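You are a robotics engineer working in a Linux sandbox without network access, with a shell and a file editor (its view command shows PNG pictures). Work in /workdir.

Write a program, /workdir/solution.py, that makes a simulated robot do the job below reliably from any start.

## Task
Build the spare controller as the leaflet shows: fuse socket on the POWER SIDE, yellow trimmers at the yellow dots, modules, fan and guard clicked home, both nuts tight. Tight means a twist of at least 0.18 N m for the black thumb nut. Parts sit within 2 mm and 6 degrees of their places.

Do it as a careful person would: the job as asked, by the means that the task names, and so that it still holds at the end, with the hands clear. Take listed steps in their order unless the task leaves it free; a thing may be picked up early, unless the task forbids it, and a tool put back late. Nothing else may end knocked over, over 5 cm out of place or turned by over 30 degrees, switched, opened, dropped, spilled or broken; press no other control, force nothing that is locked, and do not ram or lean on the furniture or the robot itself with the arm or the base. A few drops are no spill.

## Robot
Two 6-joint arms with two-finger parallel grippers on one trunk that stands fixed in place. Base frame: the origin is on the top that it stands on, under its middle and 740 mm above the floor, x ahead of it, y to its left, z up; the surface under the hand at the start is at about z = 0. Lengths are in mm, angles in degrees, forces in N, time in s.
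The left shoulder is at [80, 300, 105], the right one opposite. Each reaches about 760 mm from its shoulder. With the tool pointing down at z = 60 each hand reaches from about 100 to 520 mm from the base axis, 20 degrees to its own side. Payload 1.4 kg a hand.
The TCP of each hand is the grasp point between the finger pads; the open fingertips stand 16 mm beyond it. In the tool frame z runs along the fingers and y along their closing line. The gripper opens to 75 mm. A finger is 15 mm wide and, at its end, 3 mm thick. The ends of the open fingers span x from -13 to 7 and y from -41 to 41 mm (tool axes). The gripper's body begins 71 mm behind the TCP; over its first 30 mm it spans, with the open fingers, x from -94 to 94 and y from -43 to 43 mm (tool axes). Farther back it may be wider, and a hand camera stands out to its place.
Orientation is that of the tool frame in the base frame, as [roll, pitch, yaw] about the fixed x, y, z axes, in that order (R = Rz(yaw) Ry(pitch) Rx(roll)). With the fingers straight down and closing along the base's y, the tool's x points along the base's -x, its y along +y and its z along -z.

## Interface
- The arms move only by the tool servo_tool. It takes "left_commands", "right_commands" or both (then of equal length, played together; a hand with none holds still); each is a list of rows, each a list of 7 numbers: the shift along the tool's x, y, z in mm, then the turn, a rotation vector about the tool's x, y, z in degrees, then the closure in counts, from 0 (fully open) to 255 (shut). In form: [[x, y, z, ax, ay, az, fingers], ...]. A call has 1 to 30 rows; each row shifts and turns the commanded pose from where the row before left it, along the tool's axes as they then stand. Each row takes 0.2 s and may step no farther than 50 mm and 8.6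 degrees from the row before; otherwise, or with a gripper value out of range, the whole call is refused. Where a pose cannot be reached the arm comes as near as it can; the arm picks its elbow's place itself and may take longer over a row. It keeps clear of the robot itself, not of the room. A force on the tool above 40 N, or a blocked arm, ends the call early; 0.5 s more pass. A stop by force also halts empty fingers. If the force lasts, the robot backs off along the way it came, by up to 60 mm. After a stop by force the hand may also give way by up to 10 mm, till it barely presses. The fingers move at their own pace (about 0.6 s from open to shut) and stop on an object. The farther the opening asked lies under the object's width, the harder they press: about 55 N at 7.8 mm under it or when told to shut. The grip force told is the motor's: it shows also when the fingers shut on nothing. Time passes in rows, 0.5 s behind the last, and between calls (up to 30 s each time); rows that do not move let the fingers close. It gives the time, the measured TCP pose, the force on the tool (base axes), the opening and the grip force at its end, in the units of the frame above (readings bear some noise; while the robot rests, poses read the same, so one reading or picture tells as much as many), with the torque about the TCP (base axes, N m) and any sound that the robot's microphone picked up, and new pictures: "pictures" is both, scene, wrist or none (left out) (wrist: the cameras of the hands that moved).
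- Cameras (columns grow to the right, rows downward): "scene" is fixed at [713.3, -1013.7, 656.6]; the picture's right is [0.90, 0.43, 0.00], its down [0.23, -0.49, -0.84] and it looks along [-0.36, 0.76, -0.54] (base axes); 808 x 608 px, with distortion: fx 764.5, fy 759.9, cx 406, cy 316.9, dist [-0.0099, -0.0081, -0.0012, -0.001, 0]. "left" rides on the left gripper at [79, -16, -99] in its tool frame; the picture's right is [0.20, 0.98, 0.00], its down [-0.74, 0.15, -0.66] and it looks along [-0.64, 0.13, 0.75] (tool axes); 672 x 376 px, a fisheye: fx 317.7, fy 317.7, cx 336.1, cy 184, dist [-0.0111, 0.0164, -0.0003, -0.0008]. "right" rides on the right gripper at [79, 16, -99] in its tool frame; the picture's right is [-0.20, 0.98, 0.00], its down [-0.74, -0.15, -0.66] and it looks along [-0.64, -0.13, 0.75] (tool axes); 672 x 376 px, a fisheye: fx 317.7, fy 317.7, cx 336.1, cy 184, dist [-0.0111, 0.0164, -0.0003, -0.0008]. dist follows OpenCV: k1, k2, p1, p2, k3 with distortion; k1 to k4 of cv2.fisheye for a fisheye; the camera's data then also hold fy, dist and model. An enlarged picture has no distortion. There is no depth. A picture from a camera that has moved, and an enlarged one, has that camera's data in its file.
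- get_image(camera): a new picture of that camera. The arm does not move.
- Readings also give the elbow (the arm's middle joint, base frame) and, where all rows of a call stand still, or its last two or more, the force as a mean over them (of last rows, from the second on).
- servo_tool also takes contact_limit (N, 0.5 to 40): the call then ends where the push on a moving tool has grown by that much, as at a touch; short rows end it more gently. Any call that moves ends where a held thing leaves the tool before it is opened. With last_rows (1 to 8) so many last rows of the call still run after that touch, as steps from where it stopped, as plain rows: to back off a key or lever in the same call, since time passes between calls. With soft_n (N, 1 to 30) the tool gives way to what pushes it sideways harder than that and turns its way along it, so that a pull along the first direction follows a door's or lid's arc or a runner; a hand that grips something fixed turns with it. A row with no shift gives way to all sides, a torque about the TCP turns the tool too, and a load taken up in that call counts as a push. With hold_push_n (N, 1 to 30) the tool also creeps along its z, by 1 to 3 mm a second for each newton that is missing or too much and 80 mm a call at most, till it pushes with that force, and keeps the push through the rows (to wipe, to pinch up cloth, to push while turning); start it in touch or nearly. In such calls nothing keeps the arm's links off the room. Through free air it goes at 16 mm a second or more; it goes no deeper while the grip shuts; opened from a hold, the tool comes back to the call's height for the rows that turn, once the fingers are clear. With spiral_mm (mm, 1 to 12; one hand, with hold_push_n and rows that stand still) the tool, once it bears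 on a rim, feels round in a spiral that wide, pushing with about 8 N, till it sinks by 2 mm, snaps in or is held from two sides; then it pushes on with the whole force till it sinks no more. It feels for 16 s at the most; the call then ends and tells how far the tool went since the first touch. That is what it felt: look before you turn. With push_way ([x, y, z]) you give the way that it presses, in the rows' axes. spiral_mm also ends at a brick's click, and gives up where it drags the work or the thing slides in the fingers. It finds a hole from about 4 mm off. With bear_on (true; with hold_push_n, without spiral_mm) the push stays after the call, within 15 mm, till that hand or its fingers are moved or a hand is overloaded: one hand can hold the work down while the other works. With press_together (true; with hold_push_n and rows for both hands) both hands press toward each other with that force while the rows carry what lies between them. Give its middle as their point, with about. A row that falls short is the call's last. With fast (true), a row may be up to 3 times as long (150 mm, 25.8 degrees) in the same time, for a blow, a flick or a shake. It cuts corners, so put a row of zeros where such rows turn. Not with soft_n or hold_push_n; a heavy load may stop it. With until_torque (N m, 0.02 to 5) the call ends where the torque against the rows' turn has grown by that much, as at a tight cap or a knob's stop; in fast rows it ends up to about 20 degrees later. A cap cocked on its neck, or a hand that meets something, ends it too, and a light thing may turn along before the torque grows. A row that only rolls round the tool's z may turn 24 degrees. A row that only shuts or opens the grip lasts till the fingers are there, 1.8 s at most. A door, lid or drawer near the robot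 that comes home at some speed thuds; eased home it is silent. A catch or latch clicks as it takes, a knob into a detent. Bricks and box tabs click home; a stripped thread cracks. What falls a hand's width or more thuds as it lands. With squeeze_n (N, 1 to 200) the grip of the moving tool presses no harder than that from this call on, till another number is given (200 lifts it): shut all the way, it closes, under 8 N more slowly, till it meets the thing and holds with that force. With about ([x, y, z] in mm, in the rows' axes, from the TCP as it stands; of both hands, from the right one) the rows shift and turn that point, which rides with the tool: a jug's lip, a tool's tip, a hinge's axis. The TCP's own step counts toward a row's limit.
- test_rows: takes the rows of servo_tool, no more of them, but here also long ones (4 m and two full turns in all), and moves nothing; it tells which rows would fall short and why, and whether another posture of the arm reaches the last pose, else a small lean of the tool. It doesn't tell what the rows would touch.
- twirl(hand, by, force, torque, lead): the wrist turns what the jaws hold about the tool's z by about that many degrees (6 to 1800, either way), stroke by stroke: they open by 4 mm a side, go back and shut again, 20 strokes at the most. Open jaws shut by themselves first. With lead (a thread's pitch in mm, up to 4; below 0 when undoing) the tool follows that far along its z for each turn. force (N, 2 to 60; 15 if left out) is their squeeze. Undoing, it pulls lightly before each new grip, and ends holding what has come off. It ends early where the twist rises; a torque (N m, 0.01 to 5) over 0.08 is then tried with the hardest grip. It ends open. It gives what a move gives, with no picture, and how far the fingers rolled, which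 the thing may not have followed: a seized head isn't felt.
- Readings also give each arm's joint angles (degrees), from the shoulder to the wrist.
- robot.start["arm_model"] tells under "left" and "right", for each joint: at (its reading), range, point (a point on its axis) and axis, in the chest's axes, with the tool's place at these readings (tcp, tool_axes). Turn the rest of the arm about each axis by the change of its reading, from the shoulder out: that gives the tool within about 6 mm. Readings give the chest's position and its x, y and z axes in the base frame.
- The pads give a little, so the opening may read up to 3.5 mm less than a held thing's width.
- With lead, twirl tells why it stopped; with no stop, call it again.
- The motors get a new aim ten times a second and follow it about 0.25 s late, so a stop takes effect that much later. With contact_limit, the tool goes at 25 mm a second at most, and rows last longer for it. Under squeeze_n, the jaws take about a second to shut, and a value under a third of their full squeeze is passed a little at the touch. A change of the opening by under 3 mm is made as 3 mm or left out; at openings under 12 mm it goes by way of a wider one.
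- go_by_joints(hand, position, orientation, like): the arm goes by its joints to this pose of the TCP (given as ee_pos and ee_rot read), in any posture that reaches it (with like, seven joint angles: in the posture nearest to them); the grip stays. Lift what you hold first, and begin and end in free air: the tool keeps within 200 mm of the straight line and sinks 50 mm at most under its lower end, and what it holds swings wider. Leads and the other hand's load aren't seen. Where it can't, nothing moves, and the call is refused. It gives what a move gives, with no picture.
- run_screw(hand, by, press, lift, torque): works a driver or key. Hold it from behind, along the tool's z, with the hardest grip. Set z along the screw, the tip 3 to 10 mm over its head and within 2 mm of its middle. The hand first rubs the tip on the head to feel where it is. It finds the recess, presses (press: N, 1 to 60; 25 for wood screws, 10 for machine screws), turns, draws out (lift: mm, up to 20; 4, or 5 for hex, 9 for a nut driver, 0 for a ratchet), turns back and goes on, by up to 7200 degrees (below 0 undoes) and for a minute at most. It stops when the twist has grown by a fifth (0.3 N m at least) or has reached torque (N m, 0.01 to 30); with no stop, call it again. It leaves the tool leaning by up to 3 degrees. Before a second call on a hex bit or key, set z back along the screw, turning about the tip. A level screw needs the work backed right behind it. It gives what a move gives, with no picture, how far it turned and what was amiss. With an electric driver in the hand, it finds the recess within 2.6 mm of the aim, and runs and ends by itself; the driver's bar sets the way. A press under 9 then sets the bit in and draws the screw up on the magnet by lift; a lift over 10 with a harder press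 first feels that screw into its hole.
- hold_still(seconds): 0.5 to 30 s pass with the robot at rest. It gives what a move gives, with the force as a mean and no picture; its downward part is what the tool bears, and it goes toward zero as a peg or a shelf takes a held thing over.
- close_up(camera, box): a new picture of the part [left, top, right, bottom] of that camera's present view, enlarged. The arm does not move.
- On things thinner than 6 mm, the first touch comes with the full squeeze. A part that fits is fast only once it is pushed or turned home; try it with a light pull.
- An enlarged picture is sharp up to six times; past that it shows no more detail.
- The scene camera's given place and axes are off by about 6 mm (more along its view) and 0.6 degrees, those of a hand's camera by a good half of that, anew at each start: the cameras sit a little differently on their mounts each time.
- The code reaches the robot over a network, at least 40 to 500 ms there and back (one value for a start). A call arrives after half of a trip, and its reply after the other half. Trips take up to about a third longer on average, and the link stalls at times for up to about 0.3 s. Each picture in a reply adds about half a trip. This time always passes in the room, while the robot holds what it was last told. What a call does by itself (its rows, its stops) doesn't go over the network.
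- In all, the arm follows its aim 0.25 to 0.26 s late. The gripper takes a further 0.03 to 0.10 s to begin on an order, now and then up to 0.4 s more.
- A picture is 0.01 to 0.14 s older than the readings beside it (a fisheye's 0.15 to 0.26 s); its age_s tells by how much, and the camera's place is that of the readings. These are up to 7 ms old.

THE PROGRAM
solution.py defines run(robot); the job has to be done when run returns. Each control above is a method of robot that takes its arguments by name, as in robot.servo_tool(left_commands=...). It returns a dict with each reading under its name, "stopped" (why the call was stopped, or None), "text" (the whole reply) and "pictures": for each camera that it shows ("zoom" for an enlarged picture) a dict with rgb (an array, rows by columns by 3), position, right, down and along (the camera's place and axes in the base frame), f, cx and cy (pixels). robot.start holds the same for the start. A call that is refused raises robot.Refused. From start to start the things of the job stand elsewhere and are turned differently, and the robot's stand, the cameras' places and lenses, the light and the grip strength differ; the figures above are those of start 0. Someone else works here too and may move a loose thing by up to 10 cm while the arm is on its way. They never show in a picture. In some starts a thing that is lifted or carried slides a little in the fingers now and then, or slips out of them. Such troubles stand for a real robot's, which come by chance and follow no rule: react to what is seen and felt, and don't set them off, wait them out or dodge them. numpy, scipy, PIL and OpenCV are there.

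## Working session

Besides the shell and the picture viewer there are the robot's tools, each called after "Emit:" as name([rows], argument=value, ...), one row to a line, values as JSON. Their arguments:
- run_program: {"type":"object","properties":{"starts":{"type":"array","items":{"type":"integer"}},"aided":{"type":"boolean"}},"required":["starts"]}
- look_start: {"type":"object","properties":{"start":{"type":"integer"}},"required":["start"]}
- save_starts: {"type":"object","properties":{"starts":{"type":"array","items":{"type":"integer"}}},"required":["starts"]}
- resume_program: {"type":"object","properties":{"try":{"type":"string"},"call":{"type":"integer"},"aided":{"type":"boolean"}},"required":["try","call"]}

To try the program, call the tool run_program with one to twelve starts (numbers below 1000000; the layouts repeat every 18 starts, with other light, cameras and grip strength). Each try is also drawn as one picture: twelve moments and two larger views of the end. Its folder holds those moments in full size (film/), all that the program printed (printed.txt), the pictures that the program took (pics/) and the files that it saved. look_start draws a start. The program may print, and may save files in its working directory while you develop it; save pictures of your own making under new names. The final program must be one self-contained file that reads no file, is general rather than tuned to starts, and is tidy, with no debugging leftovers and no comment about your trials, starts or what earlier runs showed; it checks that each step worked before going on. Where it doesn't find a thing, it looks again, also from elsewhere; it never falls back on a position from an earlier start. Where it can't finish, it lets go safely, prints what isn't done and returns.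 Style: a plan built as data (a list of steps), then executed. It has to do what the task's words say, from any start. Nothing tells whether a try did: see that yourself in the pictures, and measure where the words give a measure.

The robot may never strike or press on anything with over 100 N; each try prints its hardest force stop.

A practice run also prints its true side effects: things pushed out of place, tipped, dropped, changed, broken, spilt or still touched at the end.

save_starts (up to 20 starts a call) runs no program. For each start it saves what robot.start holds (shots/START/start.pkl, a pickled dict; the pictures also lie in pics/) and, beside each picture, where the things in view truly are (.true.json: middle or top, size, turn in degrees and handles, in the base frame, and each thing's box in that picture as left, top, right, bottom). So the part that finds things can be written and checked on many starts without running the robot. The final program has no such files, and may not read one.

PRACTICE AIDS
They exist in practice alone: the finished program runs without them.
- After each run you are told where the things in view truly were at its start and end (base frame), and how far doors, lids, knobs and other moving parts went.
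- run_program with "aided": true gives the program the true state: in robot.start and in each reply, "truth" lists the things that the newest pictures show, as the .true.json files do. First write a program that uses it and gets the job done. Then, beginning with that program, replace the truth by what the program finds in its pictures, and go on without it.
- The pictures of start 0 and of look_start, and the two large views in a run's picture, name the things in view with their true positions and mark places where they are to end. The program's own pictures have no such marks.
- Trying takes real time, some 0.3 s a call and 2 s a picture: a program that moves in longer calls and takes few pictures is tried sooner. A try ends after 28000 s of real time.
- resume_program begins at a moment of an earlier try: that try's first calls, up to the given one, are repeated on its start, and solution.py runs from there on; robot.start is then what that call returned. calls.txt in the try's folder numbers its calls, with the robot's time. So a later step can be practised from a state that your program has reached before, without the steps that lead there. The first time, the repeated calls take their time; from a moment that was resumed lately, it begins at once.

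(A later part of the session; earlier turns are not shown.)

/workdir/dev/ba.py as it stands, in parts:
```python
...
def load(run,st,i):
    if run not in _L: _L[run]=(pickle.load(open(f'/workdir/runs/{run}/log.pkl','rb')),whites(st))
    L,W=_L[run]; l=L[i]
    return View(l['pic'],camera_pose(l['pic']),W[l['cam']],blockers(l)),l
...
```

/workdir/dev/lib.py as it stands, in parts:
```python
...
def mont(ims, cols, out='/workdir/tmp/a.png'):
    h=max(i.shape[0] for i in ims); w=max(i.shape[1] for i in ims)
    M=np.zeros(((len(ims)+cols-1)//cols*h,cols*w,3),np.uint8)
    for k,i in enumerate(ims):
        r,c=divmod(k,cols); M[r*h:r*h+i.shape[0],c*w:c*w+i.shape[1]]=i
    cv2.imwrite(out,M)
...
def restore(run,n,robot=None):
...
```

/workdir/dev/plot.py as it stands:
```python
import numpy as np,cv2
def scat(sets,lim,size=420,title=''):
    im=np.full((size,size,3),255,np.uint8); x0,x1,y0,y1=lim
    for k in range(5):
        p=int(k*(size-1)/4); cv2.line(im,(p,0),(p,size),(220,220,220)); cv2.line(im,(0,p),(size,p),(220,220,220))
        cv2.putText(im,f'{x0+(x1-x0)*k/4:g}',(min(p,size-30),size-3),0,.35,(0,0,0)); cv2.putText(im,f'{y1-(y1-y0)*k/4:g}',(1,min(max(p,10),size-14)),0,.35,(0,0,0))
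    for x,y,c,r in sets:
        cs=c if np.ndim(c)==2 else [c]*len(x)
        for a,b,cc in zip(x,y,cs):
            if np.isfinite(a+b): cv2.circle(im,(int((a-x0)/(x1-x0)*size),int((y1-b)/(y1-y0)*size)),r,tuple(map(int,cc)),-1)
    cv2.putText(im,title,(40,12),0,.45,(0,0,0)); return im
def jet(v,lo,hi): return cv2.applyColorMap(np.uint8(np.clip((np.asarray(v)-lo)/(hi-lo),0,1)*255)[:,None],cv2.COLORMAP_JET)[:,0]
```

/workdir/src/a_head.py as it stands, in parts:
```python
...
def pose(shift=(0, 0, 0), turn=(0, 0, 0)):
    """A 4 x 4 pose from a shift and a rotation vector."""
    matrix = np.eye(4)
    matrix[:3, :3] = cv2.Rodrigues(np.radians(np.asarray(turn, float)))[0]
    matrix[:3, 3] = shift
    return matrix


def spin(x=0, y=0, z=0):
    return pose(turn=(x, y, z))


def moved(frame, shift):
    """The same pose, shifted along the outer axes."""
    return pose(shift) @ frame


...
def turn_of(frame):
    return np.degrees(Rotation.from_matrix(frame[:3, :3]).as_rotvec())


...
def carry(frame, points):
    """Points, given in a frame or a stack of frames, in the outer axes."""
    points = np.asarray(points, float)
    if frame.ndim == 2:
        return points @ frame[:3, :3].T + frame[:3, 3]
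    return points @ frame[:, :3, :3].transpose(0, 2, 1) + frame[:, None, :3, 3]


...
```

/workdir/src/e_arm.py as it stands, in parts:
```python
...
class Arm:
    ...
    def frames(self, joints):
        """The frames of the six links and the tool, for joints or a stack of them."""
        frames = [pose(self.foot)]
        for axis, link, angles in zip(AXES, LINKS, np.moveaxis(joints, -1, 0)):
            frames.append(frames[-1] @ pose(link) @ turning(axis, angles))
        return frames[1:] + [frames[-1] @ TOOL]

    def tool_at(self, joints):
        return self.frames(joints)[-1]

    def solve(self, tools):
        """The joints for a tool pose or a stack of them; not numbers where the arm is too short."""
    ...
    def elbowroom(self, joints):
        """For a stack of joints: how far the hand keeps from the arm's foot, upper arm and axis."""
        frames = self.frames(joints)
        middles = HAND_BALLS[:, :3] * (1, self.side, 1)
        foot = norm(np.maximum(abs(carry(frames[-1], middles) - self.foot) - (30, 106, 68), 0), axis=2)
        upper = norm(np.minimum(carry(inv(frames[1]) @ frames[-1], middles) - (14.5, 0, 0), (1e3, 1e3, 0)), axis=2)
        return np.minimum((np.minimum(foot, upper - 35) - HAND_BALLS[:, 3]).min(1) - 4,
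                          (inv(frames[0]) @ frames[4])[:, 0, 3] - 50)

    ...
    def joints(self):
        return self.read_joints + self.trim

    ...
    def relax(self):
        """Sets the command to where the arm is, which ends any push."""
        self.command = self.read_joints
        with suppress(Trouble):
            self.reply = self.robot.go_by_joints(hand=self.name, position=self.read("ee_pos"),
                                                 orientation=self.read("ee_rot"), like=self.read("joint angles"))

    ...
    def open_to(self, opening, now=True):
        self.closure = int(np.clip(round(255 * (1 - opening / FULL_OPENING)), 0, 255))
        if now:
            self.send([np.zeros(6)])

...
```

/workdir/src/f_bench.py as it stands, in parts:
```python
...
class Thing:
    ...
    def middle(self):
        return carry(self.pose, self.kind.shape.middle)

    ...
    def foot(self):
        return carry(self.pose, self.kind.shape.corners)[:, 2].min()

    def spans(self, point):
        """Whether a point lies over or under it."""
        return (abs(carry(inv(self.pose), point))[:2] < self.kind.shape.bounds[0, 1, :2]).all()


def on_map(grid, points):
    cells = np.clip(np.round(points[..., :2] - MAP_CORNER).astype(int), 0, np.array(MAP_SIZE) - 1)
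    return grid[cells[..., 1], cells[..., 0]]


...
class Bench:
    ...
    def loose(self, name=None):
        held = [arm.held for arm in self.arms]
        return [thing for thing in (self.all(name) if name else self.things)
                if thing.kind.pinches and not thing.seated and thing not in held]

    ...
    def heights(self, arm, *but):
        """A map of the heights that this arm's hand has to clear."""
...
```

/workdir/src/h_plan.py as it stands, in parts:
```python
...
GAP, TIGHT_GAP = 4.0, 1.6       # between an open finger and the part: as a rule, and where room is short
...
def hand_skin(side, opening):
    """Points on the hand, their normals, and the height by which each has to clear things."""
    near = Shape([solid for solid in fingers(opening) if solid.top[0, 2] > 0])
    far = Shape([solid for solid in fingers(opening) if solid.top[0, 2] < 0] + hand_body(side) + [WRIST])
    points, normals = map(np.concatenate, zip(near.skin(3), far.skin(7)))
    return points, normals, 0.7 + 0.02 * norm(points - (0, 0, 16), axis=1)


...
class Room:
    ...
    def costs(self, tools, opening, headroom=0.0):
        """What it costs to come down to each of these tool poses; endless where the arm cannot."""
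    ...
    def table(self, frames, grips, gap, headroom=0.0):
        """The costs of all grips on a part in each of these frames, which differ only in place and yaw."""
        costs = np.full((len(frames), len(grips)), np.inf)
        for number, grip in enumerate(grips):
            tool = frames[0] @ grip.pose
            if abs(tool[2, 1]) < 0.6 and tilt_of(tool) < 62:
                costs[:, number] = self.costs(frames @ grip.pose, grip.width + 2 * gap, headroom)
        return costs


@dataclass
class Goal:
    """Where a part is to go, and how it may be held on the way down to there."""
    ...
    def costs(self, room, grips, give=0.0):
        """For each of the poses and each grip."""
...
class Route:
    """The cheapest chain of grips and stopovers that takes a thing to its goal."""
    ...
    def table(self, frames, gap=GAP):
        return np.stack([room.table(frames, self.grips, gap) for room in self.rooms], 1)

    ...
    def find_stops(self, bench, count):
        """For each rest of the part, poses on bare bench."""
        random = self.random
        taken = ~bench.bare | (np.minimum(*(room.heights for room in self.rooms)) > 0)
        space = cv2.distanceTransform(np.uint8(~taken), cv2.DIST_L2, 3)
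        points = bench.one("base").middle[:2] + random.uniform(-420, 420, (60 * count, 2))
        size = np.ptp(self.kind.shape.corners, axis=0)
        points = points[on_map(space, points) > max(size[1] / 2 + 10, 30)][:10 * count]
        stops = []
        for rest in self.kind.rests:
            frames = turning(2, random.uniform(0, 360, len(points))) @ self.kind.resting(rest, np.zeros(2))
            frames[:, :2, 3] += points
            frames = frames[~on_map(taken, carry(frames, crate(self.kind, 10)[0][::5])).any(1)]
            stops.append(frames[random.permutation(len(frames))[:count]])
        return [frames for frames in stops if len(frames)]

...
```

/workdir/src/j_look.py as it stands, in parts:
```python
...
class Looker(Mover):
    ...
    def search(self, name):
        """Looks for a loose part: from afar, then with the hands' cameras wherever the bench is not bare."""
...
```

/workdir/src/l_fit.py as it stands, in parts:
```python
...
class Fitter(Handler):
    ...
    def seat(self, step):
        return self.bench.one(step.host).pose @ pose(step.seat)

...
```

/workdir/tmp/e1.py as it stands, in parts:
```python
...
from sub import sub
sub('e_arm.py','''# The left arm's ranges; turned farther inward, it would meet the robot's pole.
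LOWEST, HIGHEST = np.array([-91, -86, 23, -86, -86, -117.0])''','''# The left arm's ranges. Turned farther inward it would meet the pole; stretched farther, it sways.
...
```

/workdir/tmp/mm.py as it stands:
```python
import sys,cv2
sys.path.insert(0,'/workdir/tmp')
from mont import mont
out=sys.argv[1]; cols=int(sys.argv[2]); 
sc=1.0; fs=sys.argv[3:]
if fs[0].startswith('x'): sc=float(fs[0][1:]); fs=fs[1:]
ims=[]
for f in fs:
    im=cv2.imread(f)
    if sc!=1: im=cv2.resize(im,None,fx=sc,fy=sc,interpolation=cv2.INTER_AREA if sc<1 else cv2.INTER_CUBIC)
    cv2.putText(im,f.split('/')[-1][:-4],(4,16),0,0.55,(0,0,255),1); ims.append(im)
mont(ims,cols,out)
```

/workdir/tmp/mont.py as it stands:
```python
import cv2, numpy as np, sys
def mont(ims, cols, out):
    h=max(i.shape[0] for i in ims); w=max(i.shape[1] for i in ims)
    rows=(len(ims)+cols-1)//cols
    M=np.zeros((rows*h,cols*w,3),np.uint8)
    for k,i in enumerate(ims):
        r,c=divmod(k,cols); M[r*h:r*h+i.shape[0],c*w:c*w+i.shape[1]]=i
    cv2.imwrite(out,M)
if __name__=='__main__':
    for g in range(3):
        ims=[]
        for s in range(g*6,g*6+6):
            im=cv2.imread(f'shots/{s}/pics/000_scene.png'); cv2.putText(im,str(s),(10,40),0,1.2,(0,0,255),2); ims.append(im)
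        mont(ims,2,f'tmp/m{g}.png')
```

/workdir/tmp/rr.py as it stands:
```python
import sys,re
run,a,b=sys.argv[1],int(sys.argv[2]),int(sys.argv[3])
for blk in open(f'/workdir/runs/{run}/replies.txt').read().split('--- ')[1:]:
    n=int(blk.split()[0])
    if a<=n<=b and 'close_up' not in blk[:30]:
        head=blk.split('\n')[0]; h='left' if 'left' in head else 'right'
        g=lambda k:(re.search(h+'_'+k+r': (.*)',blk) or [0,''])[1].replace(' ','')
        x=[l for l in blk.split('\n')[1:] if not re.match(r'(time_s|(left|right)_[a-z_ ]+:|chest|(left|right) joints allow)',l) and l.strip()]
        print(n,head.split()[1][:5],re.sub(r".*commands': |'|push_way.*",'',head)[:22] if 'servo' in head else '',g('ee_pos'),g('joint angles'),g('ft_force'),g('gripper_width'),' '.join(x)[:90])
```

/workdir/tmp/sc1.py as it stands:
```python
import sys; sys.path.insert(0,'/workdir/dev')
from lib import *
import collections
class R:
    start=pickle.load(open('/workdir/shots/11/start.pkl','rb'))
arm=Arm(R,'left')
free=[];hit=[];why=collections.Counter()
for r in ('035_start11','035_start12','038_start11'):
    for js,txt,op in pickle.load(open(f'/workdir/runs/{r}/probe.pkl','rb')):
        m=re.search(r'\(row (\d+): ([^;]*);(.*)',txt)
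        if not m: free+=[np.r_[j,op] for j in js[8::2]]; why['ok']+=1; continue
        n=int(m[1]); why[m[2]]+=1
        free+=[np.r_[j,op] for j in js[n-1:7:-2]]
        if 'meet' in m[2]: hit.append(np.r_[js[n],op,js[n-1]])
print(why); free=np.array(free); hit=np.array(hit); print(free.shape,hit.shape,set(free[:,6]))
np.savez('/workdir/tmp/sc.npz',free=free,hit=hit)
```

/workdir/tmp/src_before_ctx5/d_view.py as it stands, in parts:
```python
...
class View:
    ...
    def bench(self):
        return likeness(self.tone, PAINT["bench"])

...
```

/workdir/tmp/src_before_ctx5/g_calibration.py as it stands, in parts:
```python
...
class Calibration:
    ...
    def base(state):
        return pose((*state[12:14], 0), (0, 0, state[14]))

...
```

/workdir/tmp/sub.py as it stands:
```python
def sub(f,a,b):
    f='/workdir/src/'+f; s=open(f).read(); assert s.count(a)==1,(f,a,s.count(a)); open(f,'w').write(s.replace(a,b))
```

```bash
cd /workdir; sed -i "s/for r in ('035_start11','035_start12')/for r in ('035_start11','035_start12','038_start11')/; /^for h in hit/,\$d" tmp/sc1.py; python tmp/sc1.py; cat > tmp/sc7.py <<'EOF'
import sys; sys.path.insert(0,'/workdir/dev')
from lib import *
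from plot import *
class R:
    start=pickle.load(open('/workdir/shots/11/start.pkl','rb'))
arm=Arm(R,'left')
d=np.load('/workdir/tmp/sc.npz'); hit=d['hit']; free=d['free']
f=free[(abs(free[:,6]-35)<2)&(free[:,2]>115)]
F=arm.frames(f[:,:6]); pts=hand_skin(1,35)[0][::2]; pts=pts[pts[:,2]>-160]
Q=carry(F[-1],pts).reshape(-1,3)-[60,300,0]
ims=[]
m=abs(Q[:,0])<25; ims.append(scat([(Q[m,1][::2],Q[m,2][::2],(0,120,0),0)],[-200,200,-50,350],title='y z'))
for lo,hi in((0,40),(70,110)):
    m=(Q[:,2]>lo)&(Q[:,2]<hi)&(abs(Q[:,:2])<200).all(1); ims.append(scat([(Q[m,0][::2],Q[m,1][::2],(0,120,0),0)],[-200,200,-200,200],title=f'xy {lo}'))
h=hit[abs(hit[:,6]-35)<2]; L=arm.elbowroom(h[:,:6])
ims.append(scat([(h[:,0],L,(0,0,255),1)],[-100,140,-40,80],title='turn vs gap'))
ims.append(scat([(h[:,1],L,jet(h[:,0],-90,120),1)],[-80,40,-40,80],title='shoulder vs gap'))
q=h[L>12]; ims.append(scat([(f[::5,0],f[::5,1],(0,120,0),0),(q[:,0],q[:,1],(0,0,255),2)],[-100,140,-80,40],title='turn vs shoulder'))
mont(ims,3)
EOF
python tmp/sc7.py
```

```text
Counter({'ok': 2217, "the arm would meet the robot's body": 1380, 'the arm would meet the other arm': 3})
(37496, 7) (1383, 13) {np.float64(35.1), np.float64(75.0), np.float64(30.4)}
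```

View /workdir/tmp/a.png

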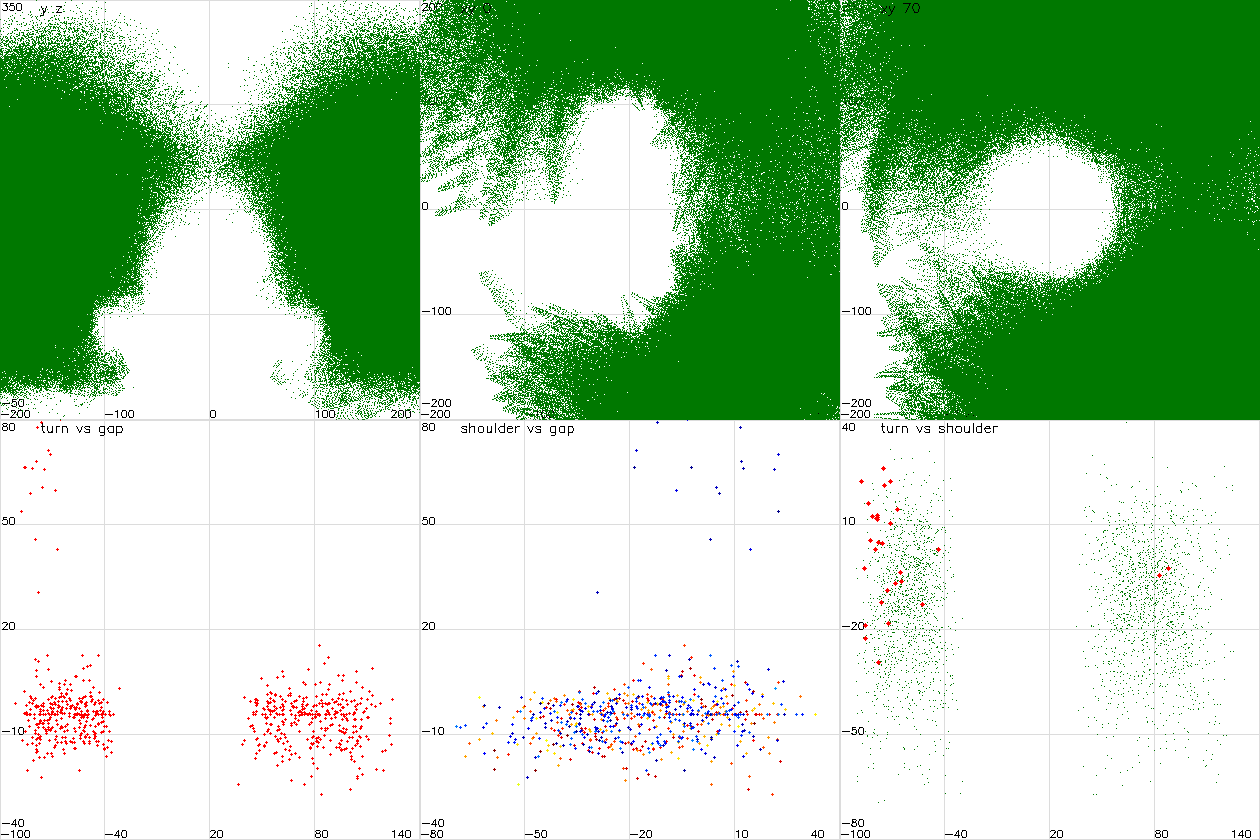

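```bash
cd /workdir; cat > tmp/sc8.py <<'EOF'
import sys; sys.path.insert(0,'/workdir/dev')
from lib import *
class R:
    start=pickle.load(open('/workdir/shots/11/start.pkl','rb'))
arm=Arm(R,'left')
d=np.load('/workdir/tmp/sc.npz'); hit=d['hit']; free=d['free']
def near(J): 
    return (arm.elbowroom(J[:,:6])<24)&(J[:,6]<50)&(arm.tool_at(J[:,:6])[:,2,3]>0)
hit=hit[near(hit)]; free=free[near(free)][::2]
real=np.array([[-j[0],j[1],j[3],j[4],90-j[5],-j[6]] for j in [[2.9,-53.6,0.0,130.2,84.6,127.1,-2.1],[-71.2,-32.5,0.0,141.3,71.4,89.4,92.0],[-63.5,-30.3,0.0,148.0,62.9,96.1,100.5],[-51.0,-29.5,0.0,131.2,73.5,86.5,-2.3],[-43.5,-21.5,0.0,132.1,72.0,91.7,-10.2],[-87.1,-28.8,0.0,146.6,45.5,36.1,-61.9]]])
S0=np.array([(3, 18, 8, 10), (3, -18, 8, 10), (-8, 25, -65, 22), (-8, -25, -65, 22), (-80, 26, -70, 23),(-80, -26, -70, 23), (-33, 0, -106, 45), (80, -17, -105, 20)],float)
x0=np.r_[S0.ravel(), 14,35,0, 30,100,45,45,0,20]
def gaps(x,F,full=False):
    S=x[:32].reshape(8,4); ox,ru,oz,px,py,pz,rt,ry,hy=x[32:]
    P=carry(F[0],S[:,:3]); U=carry(F[1],S[:,:3])-(ox,0,oz)
    q=abs(P-[60,300,-50])-[px,py,pz+50]
    U=np.minimum(U,(1e3,1e3,0)); U[...,1]=np.maximum(abs(U[...,1])-ry,0)
    T=P-[60,300,hy+60]; T[...,2]=np.maximum(T[...,2],0)
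    G=np.array([norm(np.maximum(q,0),axis=-1)+np.minimum(q.max(-1),0),norm(U,axis=2)-ru,norm(T,axis=2)-rt])-S[:,3]
    return G if full else G.min((0,2))
def fr(J): F=arm.frames(J[:,:6]); return F[-1],inv(F[1])@F[-1]
H=fr(hit[:,:6]*.6+hit[:,7:]*.4); Fr=fr(free); RR=fr(real)
def res(x): return np.r_[gaps(x,H)/4,np.minimum(gaps(x,Fr)-1,0)/4,(gaps(x,RR)-3)/3,(x-x0)/10]
x=least_squares(res,x0,loss='soft_l1',f_scale=2,max_nfev=40).x
print(len(hit),np.percentile(gaps(x,H),[5,25,50,75,90,95,98]),np.percentile(gaps(x,Fr),[.1,.5,1,2]),gaps(x,RR))
print(x[:32].reshape(8,4),x[32:])
G=gaps(x,H,True); g=G.min((0,2)); 
print(np.array([[((G[b,:,k]==g)).sum() for k in range(G.shape[2])] for b in range(3)]))
G=gaps(x,RR,True); print([np.unravel_index(G[:,i].argmin(),(3,8)) for i in range(6)])
EOF
time python tmp/sc8.py
```

```text
903 [-7.43 -2.62  0.78  3.83  5.83  7.65  9.89] [-17.91  -6.54  -5.13  -3.39] [-4.09 21.3  14.43  0.74 -3.65  7.52]
[[  -3.6    14.8    -3.25   19.85]
 [  -7.61  -17.61   -4.02   22.53]
 [ -15.32   19.97  -63.92   35.04]
 [  -6.15  -26.94  -52.37   21.71]
 [ -72.55   13.65  -67.51   33.98]
 [ -74.16  -21.17  -74.4    31.67]
 [ -36.72    0.77  -94.36   49.56]
 [  72.1   -18.04 -116.71   26.94]] [16.73 24.46 -6.48 24.97 99.51 57.2  34.88  0.97 20.  ]
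[[110  71  31  13  23  30   8  37]
 [ 15   8  49  22  23  27  24 398]
 [  4   3   3   0   1   3   0   0]]
[(np.int64(1), np.int64(7)), (np.int64(1), np.int64(2)), (np.int64(0), np.int64(4)), (np.int64(1), np.int64(7)), (np.int64(1), np.int64(7)), (np.int64(0), np.int64(7))]
real	0m2.944s
user	0m4.737s
sys	0m0.052s
```

```bash
cd /workdir; cat > solution.py <<'EOF'
import sys; sys.path.insert(0,'/workdir/dev')
import lib
from lib import *
def run(robot):
    job=Job(robot); arm=job.arms[0]
    arm.open_to(35); out=[]
    job.go(arm,[np.array([arm.joints[0],0,80,70,0,0.]),np.array([70,-10,90,70,0,-90.])]); arm.relax()
    j0=arm.read_joints
    def test(j):
        js=np.r_[np.linspace(j0,j,31)]; tools=arm.tool_at(js)
        rows=[[*map(float,np.r_[s[:3,3],turn_of(s)]),arm.closure] for s in inv(tools[:-1])@tools[1:]]
        t=robot.test_rows(left_commands=rows)['text']; m=re.search(r'\(row (\d+)',t); return m[1] if m else 'ok'
    for j in ([71.2,-32.5,141.3,71.4,.6,-92],[63.5,-30.3,148,62.9,-6.1,-100.5]):
        j=np.array(j); T=arm.tool_at(j); print(T[:3].round(2),test(j))
        for ax in range(3): print(ax,[test(arm.solve(moved(T,np.eye(3)[ax]*d))) for d in(-20,-10,-5,5,10,20)])
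        print('roll',[test(j+np.eye(6)[5]*d) for d in(-20,-10,-5,5,10,20,40,80,120,190)])
EOF
```

```text
(no output)
```

Emit:
run_program(starts=[4])

```text
start 4: the program ran to its end; ended at 13 s after 62 calls; force stops 0; side effects: none; picture: runs/039_start4/film.png
truly, at the start (base frame, mm): circuit board middle [188.0, 641.0, 17.0], turned -11.0 degrees; blue hood middle [478.0, 805.0, 23.0], turned -124.0 degrees; motor driver middle [468.0, 49.0, 8.0], turned 97.0 degrees; motor driver middle [395.0, 161.0, 8.0], turned 31.0 degrees; motor driver middle [459.0, 431.0, 8.0], turned 134.0 degrees; motor driver middle [451.0, 149.0, 8.0], turned -44.0 degrees; motor driver middle [266.0, 443.0, 14.0], turned -23.0 degrees; red fuse middle [177.0, 248.0, 4.0], turned 36.0 degrees; terminal block middle [406.0, 415.0, 7.0], turned 132.0 degrees; black fan middle [381.0, 252.0, 10.0], turned 121.0 degrees; white fan guard middle [489.0, 165.0, 5.0], turned -79.0 degrees; black thumb nut middle [342.0, 636.0, 8.0], turned 79.0 degrees; black thumb nut middle [448.0, 310.0, 8.0], turned -173.0 degrees; routed sign board middle [295.0, -400.0, 9.0], turned -90.0 degrees; o-shaped letter middle [430.0, -135.0, 9.0], turned -70.0 degrees; e-shaped letter middle [345.0, -135.0, 9.0], turned -115.0 degrees
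truly, at the end (base frame, mm): circuit board middle [188.0, 641.0, 17.0], turned -11.0 degrees; blue hood middle [478.0, 805.0, 23.0], turned -124.0 degrees; motor driver middle [468.0, 49.0, 8.0], turned 97.0 degrees; motor driver middle [395.0, 161.0, 8.0], turned 31.0 degrees; motor driver middle [459.0, 431.0, 8.0], turned 134.0 degrees; motor driver middle [451.0, 149.0, 8.0], turned -44.0 degrees; motor driver middle [266.0, 443.0, 14.0], turned -23.0 degrees; red fuse middle [177.0, 248.0, 4.0], turned 36.0 degrees; terminal block middle [406.0, 415.0, 7.0], turned 132.0 degrees; radio module middle [150.0, 176.0, 8.0], turned 127.0 degrees; black fan middle [381.0, 252.0, 10.0], turned 121.0 degrees; white fan guard middle [489.0, 165.0, 5.0], turned -79.0 degrees; black thumb nut middle [342.0, 636.0, 8.0], turned 79.0 degrees; black thumb nut middle [448.0, 310.0, 8.0], turned -173.0 degrees; routed sign board middle [295.0, -400.0, 9.0], turned -90.0 degrees; o-shaped letter middle [430.0, -135.0, 9.0], turned -70.0 degrees
[[  0.96  -0.29   0.01 145.21]
 [ -0.29  -0.96  -0.01 408.44]
 [  0.01   0.    -1.    65.66]] ok
0 ['ok', 'ok', 'ok', 'ok', 'ok', 'ok']
1 ['ok', 'ok', 'ok', 'ok', 'ok', 'ok']
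2 ['ok', 'ok', 'ok', 'ok', 'ok', 'ok']
roll ['ok', 'ok', 'ok', 'ok', 'ok', 'ok', 'ok', '29', '25', 'ok']
[[  0.96  -0.28  -0.1  143.85]
 [ -0.27  -0.96   0.04 411.37]
 [ -0.11  -0.01  -0.99  28.15]] ok
0 ['30', '30', 'ok', 'ok', 'ok', 'ok']
1 ['30', 'ok', 'ok', 'ok', 'ok', 'ok']
2 ['30', '30', 'ok', 'ok', 'ok', 'ok']
roll ['29', 'ok', 'ok', 'ok', 'ok', 'ok', '30', '27', '24', '30']
```

```bash
cd /workdir; python tmp/rr.py 034_start4 160 184 | cut -c1-190; grep -v -E 'spot |  >' runs/034_start4/log.txt | sed -n '/^16[0-9] /,/^184/p' | cut -c1-200 | head -30
```

```text
161 servo 4} [183.6,270.8,216.4] [61.7,44.8,0.0,57.3,31.6,34.2,104.4] [2.1,5.0,0.9] 75.0 
162 go_by  [183.1,270.9,214.1] [61.8,44.9,0.0,57.5,31.6,34.2,104.4] [-1.2,-1.9,-1.4] 75.0 
164 servo 30} [228.6,-422.0,409.3] [-36.1,-22.0,0.0,61.5,83.5,89.9,0.7] [0.0,0.2,0.8] 75.0 
165 servo 15} [-157.5,-520.7,352.8] [-135.2,-0.2,0.0,54.4,84.0,89.1,0.8] [1.3,0.8,-2.0] 75.0 
166 go_by  [-148.4,522.3,344.0] [-134.5,-0.4,0.0,55.8,85.1,88.3,3.0] [0.2,-1.9,-3.3] 75.0 
167 servo 10} [139.6,413.8,108.3] [-79.4,-11.6,0.0,124.1,80.3,77.0,27.1] [0.2,1.0,0.8] 75.0 
168 go_by  [139.5,413.7,108.2] [-79.4,-11.6,0.0,124.1,80.3,77.0,27.1] [-0.8,1.3,-0.1] 75.0 
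170 servo 11} [145.2,408.8,65.7] [-71.2,-32.5,0.0,141.3,71.4,89.4,92.0] [-0.7,0.5,1.0] 36.0 left hand out of reach, approached as far as the arm can: row 11 (row 11: the arm would me
171 servo 1} [145.1,408.7,65.7] [-71.3,-32.5,0.0,141.3,71.4,89.4,92.0] [0.5,0.2,1.5] 36.0 
172 servo 1} [144.7,407.8,64.8] [-71.4,-32.7,0.0,141.6,71.4,89.4,92.1] [0.0,0.1,0.8] 44.0 
173 go_by  [144.7,407.8,64.9] [-71.4,-32.7,0.0,141.6,71.4,89.4,92.1] [0.0,0.4,0.0] 44.0 
174 servo 6} [145.0,406.7,103.7] [-71.1,-32.7,0.0,132.7,80.6,89.4,92.4] [0.8,-0.7,-0.4] 44.0 
175 servo 3} [154.1,419.6,106.0] [-79.1,-27.5,0.0,131.8,80.2,80.8,93.9] [-0.9,0.7,1.2] 75.0 
176 go_by  [153.8,419.4,105.9] [-79.1,-27.4,0.0,131.8,80.3,80.9,93.8] [-0.2,0.5,-0.5] 75.0 
178 servo 6} [144.9,408.7,62.1] [-63.4,-32.4,0.0,141.2,71.8,95.4,100.5] [-0.5,0.6,0.1] 36.0 
179 go_by  [144.8,408.5,61.9] [-63.5,-32.3,0.0,141.2,71.8,95.4,100.5] [0.2,0.5,-0.8] 36.0 
181 servo 4} [143.5,407.9,38.0] [-63.1,-30.9,0.0,146.0,66.3,96.0,100.8] [-1.3,0.4,2.2] 30.0 
182 servo 1} [143.8,409.9,38.6] [-63.0,-31.4,0.0,146.1,66.0,96.3,101.4] [0.0,0.2,-0.4] 30.0 
183 servo 5} [143.8,411.8,28.5] [-63.5,-30.3,0.0,148.0,62.9,96.1,100.5] [-0.6,1.1,0.7] 30.0 left hand out of reach, approached as far as the arm can: row 5 (row 5: the arm would meet
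184 servo 1} [143.7,411.7,28.4] [-63.5,-30.3,0.0,148.0,62.9,96.1,100.5] [0.5,-0.2,0.6] 30.0 
160 calibrate 0.90x0.71/0.93 [ 0.57  0.91 -0.12  0.09  0.18  0.17]
160 trim  [-0.02  1.34 -0.73  1.    0.61 -0.77 -1.09]
161 lag  [-0.31 -0.38 -0.63  1.08 -0.65 -0.56]
163 survey  [109.5 458.8   8. ]
167 lag  [-0.49  0.17  0.32 -0.73  0.47 -0.65]
169 survey  [142.3 403.7   8. ]
169 route driver left  [  3.8   4.   22.    1.  142.2 403.9   8. ]
170 TROUBLE driver 2  the left arm was stopped: out of reach @ persist>fit>fetch>take>pick>reach_for>travel>go
175 lag  [ 0.52  0.38  0.19 -0.24  0.4   0.  ]
177 survey  [142.2 403.9   8. ]
177 route driver left  [  3.6   4.   22.    7.1 141.3 404.5   8. ]
178 lag  [ 0.04  0.27  0.43 -0.15 -0.14 -0.33]
180 sight driver 0.87x0.89/1.00 [-0.12  1.17  0.85  0.12  0.65 -0.1 ]
183 TROUBLE driver 2  the left arm was stopped: out of reach @ persist>fit>fetch>take>pick>go
188 lag  [-0.1  -0.13  0.57 -0.35 -0.18 -0.  ]
190 survey  [141.3 404.5   8. ]
190 route driver left  [  3.8   4.   14.2   7.3 142.  405.8   8. ]
191 TROUBLE driver 2  the left arm was stopped: out of reach @ persist>fit>fetch>take>pick>reach_for>travel>go
196 lag  [-0.05  0.63 -0.72 -0.13 -0.17 -0.22]
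198 survey  [142.  405.8   8. ]
198 route driver left  [  4.1   4.   22.    7.1 140.7 402.8   8. ]
199 lag  [-0.5   0.55  0.17 -0.25 -0.08 -0.4 ]
201 sight driver 0.86x0.91/1.00 [ 0.22  0.25 -0.55  0.21  0.61  0.22]
205 at grip  [ 1.01  0.12 -0.04  0.25 -0.16 -0.11  7.8   0.14]
207 shut  [21.  22.   0.9  0.5 -0.2 -0.  -0.3 -0.1]
209 hold driver 0.88x0.90/0.89 [-0.4  0.4 -0.5  0.4 -0.   0.4 21. ]
209 set down  [144.1 493.8   8.8   0.    7.3   2.5  -0.1]
210 TROUBLE driver 2  the left arm was stopped: out of reach @ persist>fit>fetch>put_aside>set_down>travel>go
213 set down  [144.1 493.8   8.8   0.    7.3   2.5  -0.1]
214 lag  [-0.14  0.37  0.55 -0.79  0.24 -0.48]
```

```bash
cd /workdir; cat > tmp/e2.py <<'EOF'
import sys; sys.path.insert(0,'/workdir/tmp')
from sub import sub
sub('e_arm.py','- (30, 106, 68), 0)','- (42, 116, 76), 0)')
sub('h_plan.py','''        points = points[on_map(space, points) > max(size[1] / 2 + 10, 30)][:10 * count]
''','''        roomy = np.min([norm(points - arm.foot[:2], axis=1) for arm in bench.arms], 0) > 190
        points = points[roomy & (on_map(space, points) > max(size[1] / 2 + 10, 30))][:10 * count]
''')
sub('h_plan.py','''                costs[:, number] = self.costs(frames @ grip.pose, grip.width + 2 * gap, headroom)
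''','''                costs[:, number] = self.costs(frames @ grip.pose, grip.width + 2 * gap, headroom)
                if gap > GAP:
                    costs[:, number] = np.maximum(costs[:, number], self.costs(frames @ grip.pose, grip.width + gap))
''')
EOF
python tmp/e2.py; cat > tmp/c1.py <<'EOF'
import sys; sys.path.insert(0,'/workdir/dev')
from lib import *
job=restore('034_start18',31); b=job.bench; base=b.one('base')
for t in b.loose():
    if base.spans(t.middle):
        L=inv(base.pose)@t.pose; print(t.kind.name,carry(inv(base.pose),t.middle),t.error); print(L[:3,:3])
        later=next(e for e in PLAN if e.part==t.kind.name); seat=base.pose@pose((*later.seat[:2],30))
        goal=Goal([seat@u for u in t.kind.turns],later.headroom,later.tilt)
        t0=time.time(); r=Route(b,t,goal,job.random,False); print('t',time.time()-t0,r.values.min())
        for skew,gap in((0,4),(0,1.6),(15,6),(-15,6),(30,8),(-30,8),(8,3),(-8,3)):
            F=pose(t.middle)@spin(z=skew)@pose(-t.middle)@t.pose
            tb=r.table(F[None],gap)[0]; print(skew,gap,np.isfinite(tb[1]).reshape(-1,120).sum(1),np.isfinite(tb+r.values)[1].reshape(-1,120).sum(1),(tb+r.values).min())
H=b.heights(b.arms[1]); c=(base.middle[:2]-MAP_CORNER).astype(int)
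cv2.imwrite('tmp/a.png',cv2.resize(cv2.applyColorMap(np.uint8(np.clip(H[c[1]-110:c[1]+110,c[0]-110:c[0]+110][::-1]*8,0,255)),2),None,fx=3,fy=3,interpolation=0))
EOF
python tmp/c1.py; ls runs/034_start18/v/*.jpg | head -20
```

```text
driver [57.9   3.76 11.01] 1.5
[[ 0.02 -0.95  0.31]
 [-0.07 -0.31 -0.95]
 [ 1.   -0.   -0.07]]
t 5.323235750198364 2.114995341443052
0 4 [ 0  0  0  0 10  0  0 16] [ 0  0  0  0 10  0  0 16] 3.479011908119181
0 1.6 [ 0  0  0  0 10  0  0 16] [ 0  0  0  0 10  0  0 16] 3.479011908119181
15 6 [ 0  0  0  0 10  0  0 12] [ 0  0  0  0 10  0  0 12] 3.479011908119181
-15 6 [ 0  0  0  0  0  0  2 11] [ 0  0  0  0  0  0  2 11] 3.5757196902503003
30 8 [ 0  0  0  0 16  7  0  5] [ 0  0  0  0 16  7  0  5] 3.479011908119181
-30 8 [ 0  0  0  0  0  0 12 19] [ 0  0  0  0  0  0 12 19] 3.5757196902503003
8 3 [ 0  0  0  0 19  0  0 15] [ 0  0  0  0 19  0  0 15] 3.479011908119181
-8 3 [ 0  0  0  0 18  0  0 11] [ 0  0  0  0 18  0  0 11] 3.479011908119181
driver [ 28.45 -37.48  11.02] 1.5
[[ 0.07 -0.15  0.99]
 [-0.01 -0.99 -0.15]
 [ 1.   -0.   -0.07]]
t 4.46055793762207 2.121281125796376
0 4 [0 0 0 0 0 0 0 0] [0 0 0 0 0 0 0 0] inf
0 1.6 [0 0 0 0 0 0 0 0] [0 0 0 0 0 0 0 0] inf
15 6 [0 0 0 0 0 0 0 0] [0 0 0 0 0 0 0 0] inf
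-15 6 [0 0 0 0 0 0 0 0] [0 0 0 0 0 0 0 0] inf
30 8 [0 0 0 0 0 0 0 0] [0 0 0 0 0 0 0 0] inf
-30 8 [0 0 0 0 0 0 0 0] [0 0 0 0 0 0 0 0] inf
8 3 [0 0 0 0 0 0 0 0] [0 0 0 0 0 0 0 0] inf
-8 3 [0 0 0 0 0 0 0 0] [0 0 0 0 0 0 0 0] inf
runs/034_start18/v/0018_mount.jpg
runs/034_start18/v/0019_calibrate.jpg
runs/034_start18/v/0022_calibrate.jpg
runs/034_start18/v/0025_calibrate.jpg
runs/034_start18/v/0028_calibrate.jpg
runs/034_start18/v/0031_survey.jpg
runs/034_start18/v/0034_survey.jpg
runs/034_start18/v/0037_sight_driver.jpg
runs/034_start18/v/0045_hold_driver.jpg
runs/034_start18/v/0048_hold_driver.jpg
runs/034_start18/v/0055_survey.jpg
runs/034_start18/v/0058_sight_driver.jpg
runs/034_start18/v/0070_survey.jpg
runs/034_start18/v/0073_sight_driver.jpg
runs/034_start18/v/0087_survey.jpg
runs/034_start18/v/0090_sight_driver.jpg
runs/034_start18/v/0104_survey.jpg
runs/034_start18/v/0111_mount.jpg
runs/034_start18/v/0112_calibrate.jpg
runs/034_start18/v/0115_calibrate.jpg
```

```bash
cd /workdir; cp tmp/a.png tmp/h.png; python tmp/mm.py tmp/a.png 2 runs/034_start18/v/0031_survey.jpg tmp/h.png
```

```text
(no output)
```

View /workdir/tmp/a.png

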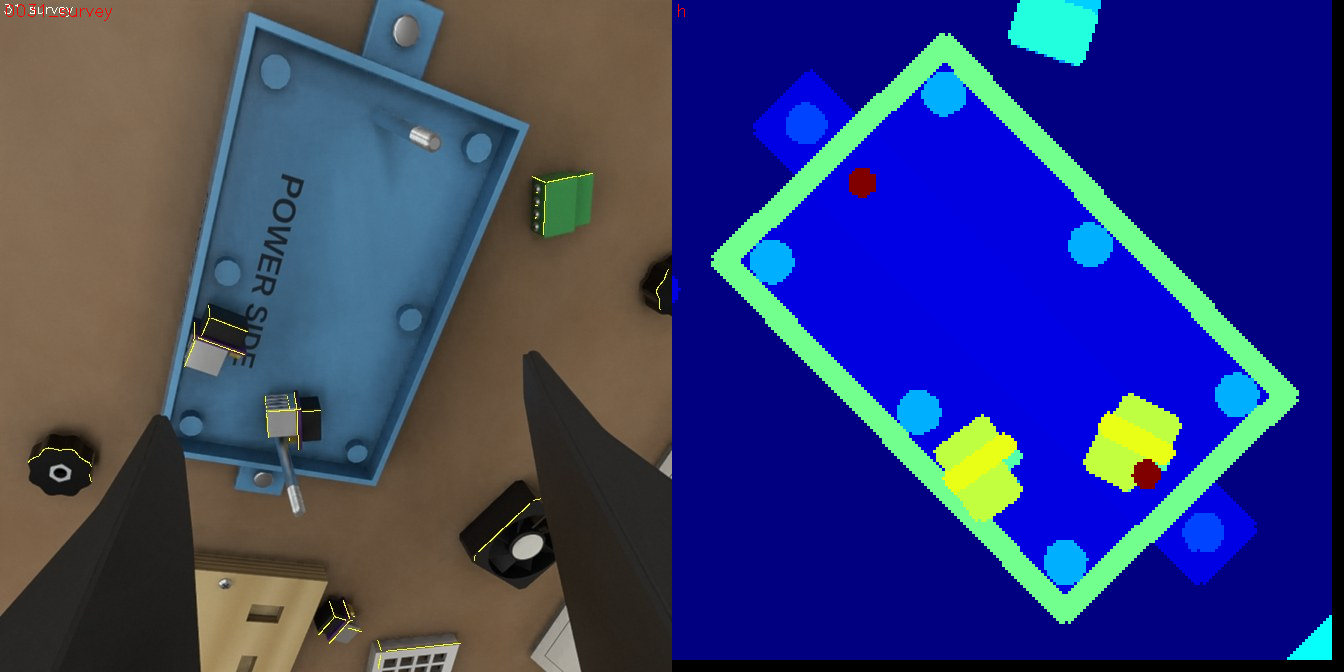

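```bash
cd /workdir; grep -h -E '^[0-9]+ (touch|at grip|set down)' runs/034_start8/log.txt runs/034_start12/log.txt | cut -c1-110 | head -70
```

```text
42 at grip  [-0.44 -1.42 -1.99 -0.25  0.47 -0.22  2.4  -0.04]
46 set down  [ 362.8 -293.9    8.8    0.     2.5    2.5   -0.1]
50 touch  [ 8.    0.58 -0.69 -3.19 -0.09 -0.25 -0.04  0.3  -0.4   4.9 ]
51 touch  [16.   -2.04  0.37 -2.91  0.03  0.34  0.15 -3.4  -0.2  -0.1 ]
62 at grip  [ 0.31 -0.23 -0.04 -0.01  0.06  0.12  2.79 -0.05]
72 set down  [ 263.2 -302.5    0.     0.     2.9    1.2    1. ]
76 touch  [ 8.   -0.98  0.03  0.28 -0.06  0.24  0.26  0.6  -0.1   0.6 ]
87 at grip  [ 0.37 -0.35  0.11 -0.02 -0.46 -0.18  0.78  0.01]
102 touch  [ 8.   -1.12 -0.39  0.36 -0.08  0.34  0.05 -0.1  -0.3  -0.8 ]
116 at grip  [-1.04 -0.2  -2.21 -0.11  0.26  0.13  1.26 -0.02]
120 set down  [ 327.5 -263.9    8.8    0.     1.4    2.6   -0.1]
124 touch  [ 8.   -0.75 -0.18 -1.14 -0.12 -0.19  0.04 -1.3   0.1  -0.6 ]
135 at grip  [-0.4 -0.  -0.8 -0.2  0.   0.1 48.6 -0.8]
138 set down  [ 274.1 -226.4    0.3   -3.    41.4    1.2    1. ]
142 touch  [ 8.    0.33 -0.38  4.98 -0.55 -0.15  0.11 -0.3   0.3  -0.1 ]
153 at grip  [-0.88 -0.51 -0.3   0.11  0.11 -0.06  0.62 -0.01]
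178 at grip  [-0.76 -0.77 -2.88  0.01  0.22 -0.    4.19  0.07]
182 set down  [ 225.6 -204.7    8.8    0.     4.5    2.8   -0.1]
186 touch  [ 8.    0.17 -0.48 -0.36 -0.26  0.19  0.16 -0.8  -1.1  -0.1 ]
198 at grip  [ 0.6 -0.3 -0.1 -0.1 -0.2  0.  34.2  0.6]
201 set down  [ 247.6 -199.3    0.6    6.    53.2    1.4    1. ]
205 touch  [ 8.   -0.31  1.51  2.09 -0.02  0.23  0.06 -0.1   0.   -0.4 ]
216 at grip  [-0.3  -0.64 -0.67  0.    0.1  -0.08  0.63 -0.01]
244 at grip  [-0.3  0.9 -1.8  0.1  0.  -0.1 48.2 -0.7]
248 set down  [ 264.2 -286.5    0.3   -3.    41.5    1.3    1. ]
252 touch  [ 8.   -0.95  1.36  3.16  0.79  0.67 -0.2   0.4  -0.3   0.3 ]
265 at grip  [-0.38  0.17 -0.44 -0.05  0.17  0.15  0.32 -0.01]
296 at grip  [-0.5 -0.2 -1.6 -0.   0.2  0.3 42.3 -0.7]
300 set down  [ 287.7 -326.1    0.9   -8.    43.5    1.7    1. ]
304 touch  [ 8.    0.08  1.54  2.64  0.98  0.08 -0.32  0.2  -1.5   0.  ]
316 at grip  [ 0.47 -0.22 -0.55  0.03  0.05 -0.18  0.37 -0.01]
344 at grip  [ 0.4 -0.4 -1.1  0.1 -0.  -0.1 48.2 -0.7]
348 set down  [ 412.2 -488.8    0.3   -3.    42.4    1.3    1. ]
352 touch  [ 8.    0.7  -0.31 -1.19 -0.08 -0.39 -0.08 -0.1  -0.3   1.7 ]
366 at grip  [-0.88  0.78 -2.69  0.26  0.17 -0.06  1.13 -0.02]
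399 touch  [ 8.    1.75 -0.33  7.39 -0.17 -0.29 -0.04 -1.5   1.    0.3 ]
419 touch  [ 8.    0.66  0.42 -2.31 -0.26 -0.75 -0.04 -1.1  -0.8   1.4 ]
476 at grip  [-0.2 -0.5  1.  -0.  -0.   0.  51.2 -0.8]
493 at grip  [-0.5  0.4 -3.5  0.   0.4  0.2 47.  -0.7]
514 touch  [ 8.    1.99  0.25 -2.31 -0.08 -0.77  0.01  0.2   0.1   0.4 ]
40 at grip  [ 0.5 -0.2  0.1  0.1 -0.5  0.1 48.4 -0.7]
43 set down  [190.8 493.9   0.4  -4.   41.7   1.4   1. ]
48 touch  [ 8.    0.3   0.14  4.25 -0.23 -0.42  0.09 -0.2  -0.4  -0.5 ]
62 at grip  [ 0.45  0.11 -1.52 -0.22  0.17  0.03  8.53 -0.15]
80 touch  [ 8.    0.14 -0.17 -0.18 -0.07 -0.01 -0.07  0.5  -1.   -0.5 ]
96 at grip  [-0.42  0.36 -1.74 -0.18  0.39  0.25  0.61  0.01]
100 set down  [411.7 504.5   8.8   0.    0.6   2.4  -0.1]
104 touch  [ 8.    1.12 -0.02 -1.9   0.25 -0.3  -0.1   0.8  -1.1   4.3 ]
116 at grip  [ 0.7  0.2 -0.6 -0.  -0.  -0.2 48.8 -0.8]
119 set down  [127.6 611.9   0.4  -4.   42.    1.5   1. ]
123 touch  [ 8.   -0.84 -0.17  2.88  0.54  0.99 -0.28 -0.8  -2.6   0.3 ]
137 at grip  [ 0.38 -0.19 -0.52 -0.14  0.07  0.22  1.34 -0.02]
166 at grip  [-0.73 -0.18 -0.12 -0.07  0.16  0.    7.28  0.13]
169 set down  [424.3 427.4   9.    1.    7.5   2.6  -0.1]
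173 touch  [ 8.    0.68  0.1  -1.48 -0.03  0.15  0.02 -1.4  -0.1   0.6 ]
185 at grip  [-0.3 -0.5 -0.3  0.1  0.   0.1 48.4 -0.7]
188 set down  [395.  527.9   0.3  -3.   41.9   1.3   1. ]
192 touch  [ 8.   -1.88  0.76  3.44 -0.49 -0.36  0.34 -1.3   0.2   0.1 ]
205 at grip  [-0.51 -0.49 -1.38 -0.12  0.04  0.01  1.21 -0.02]
```

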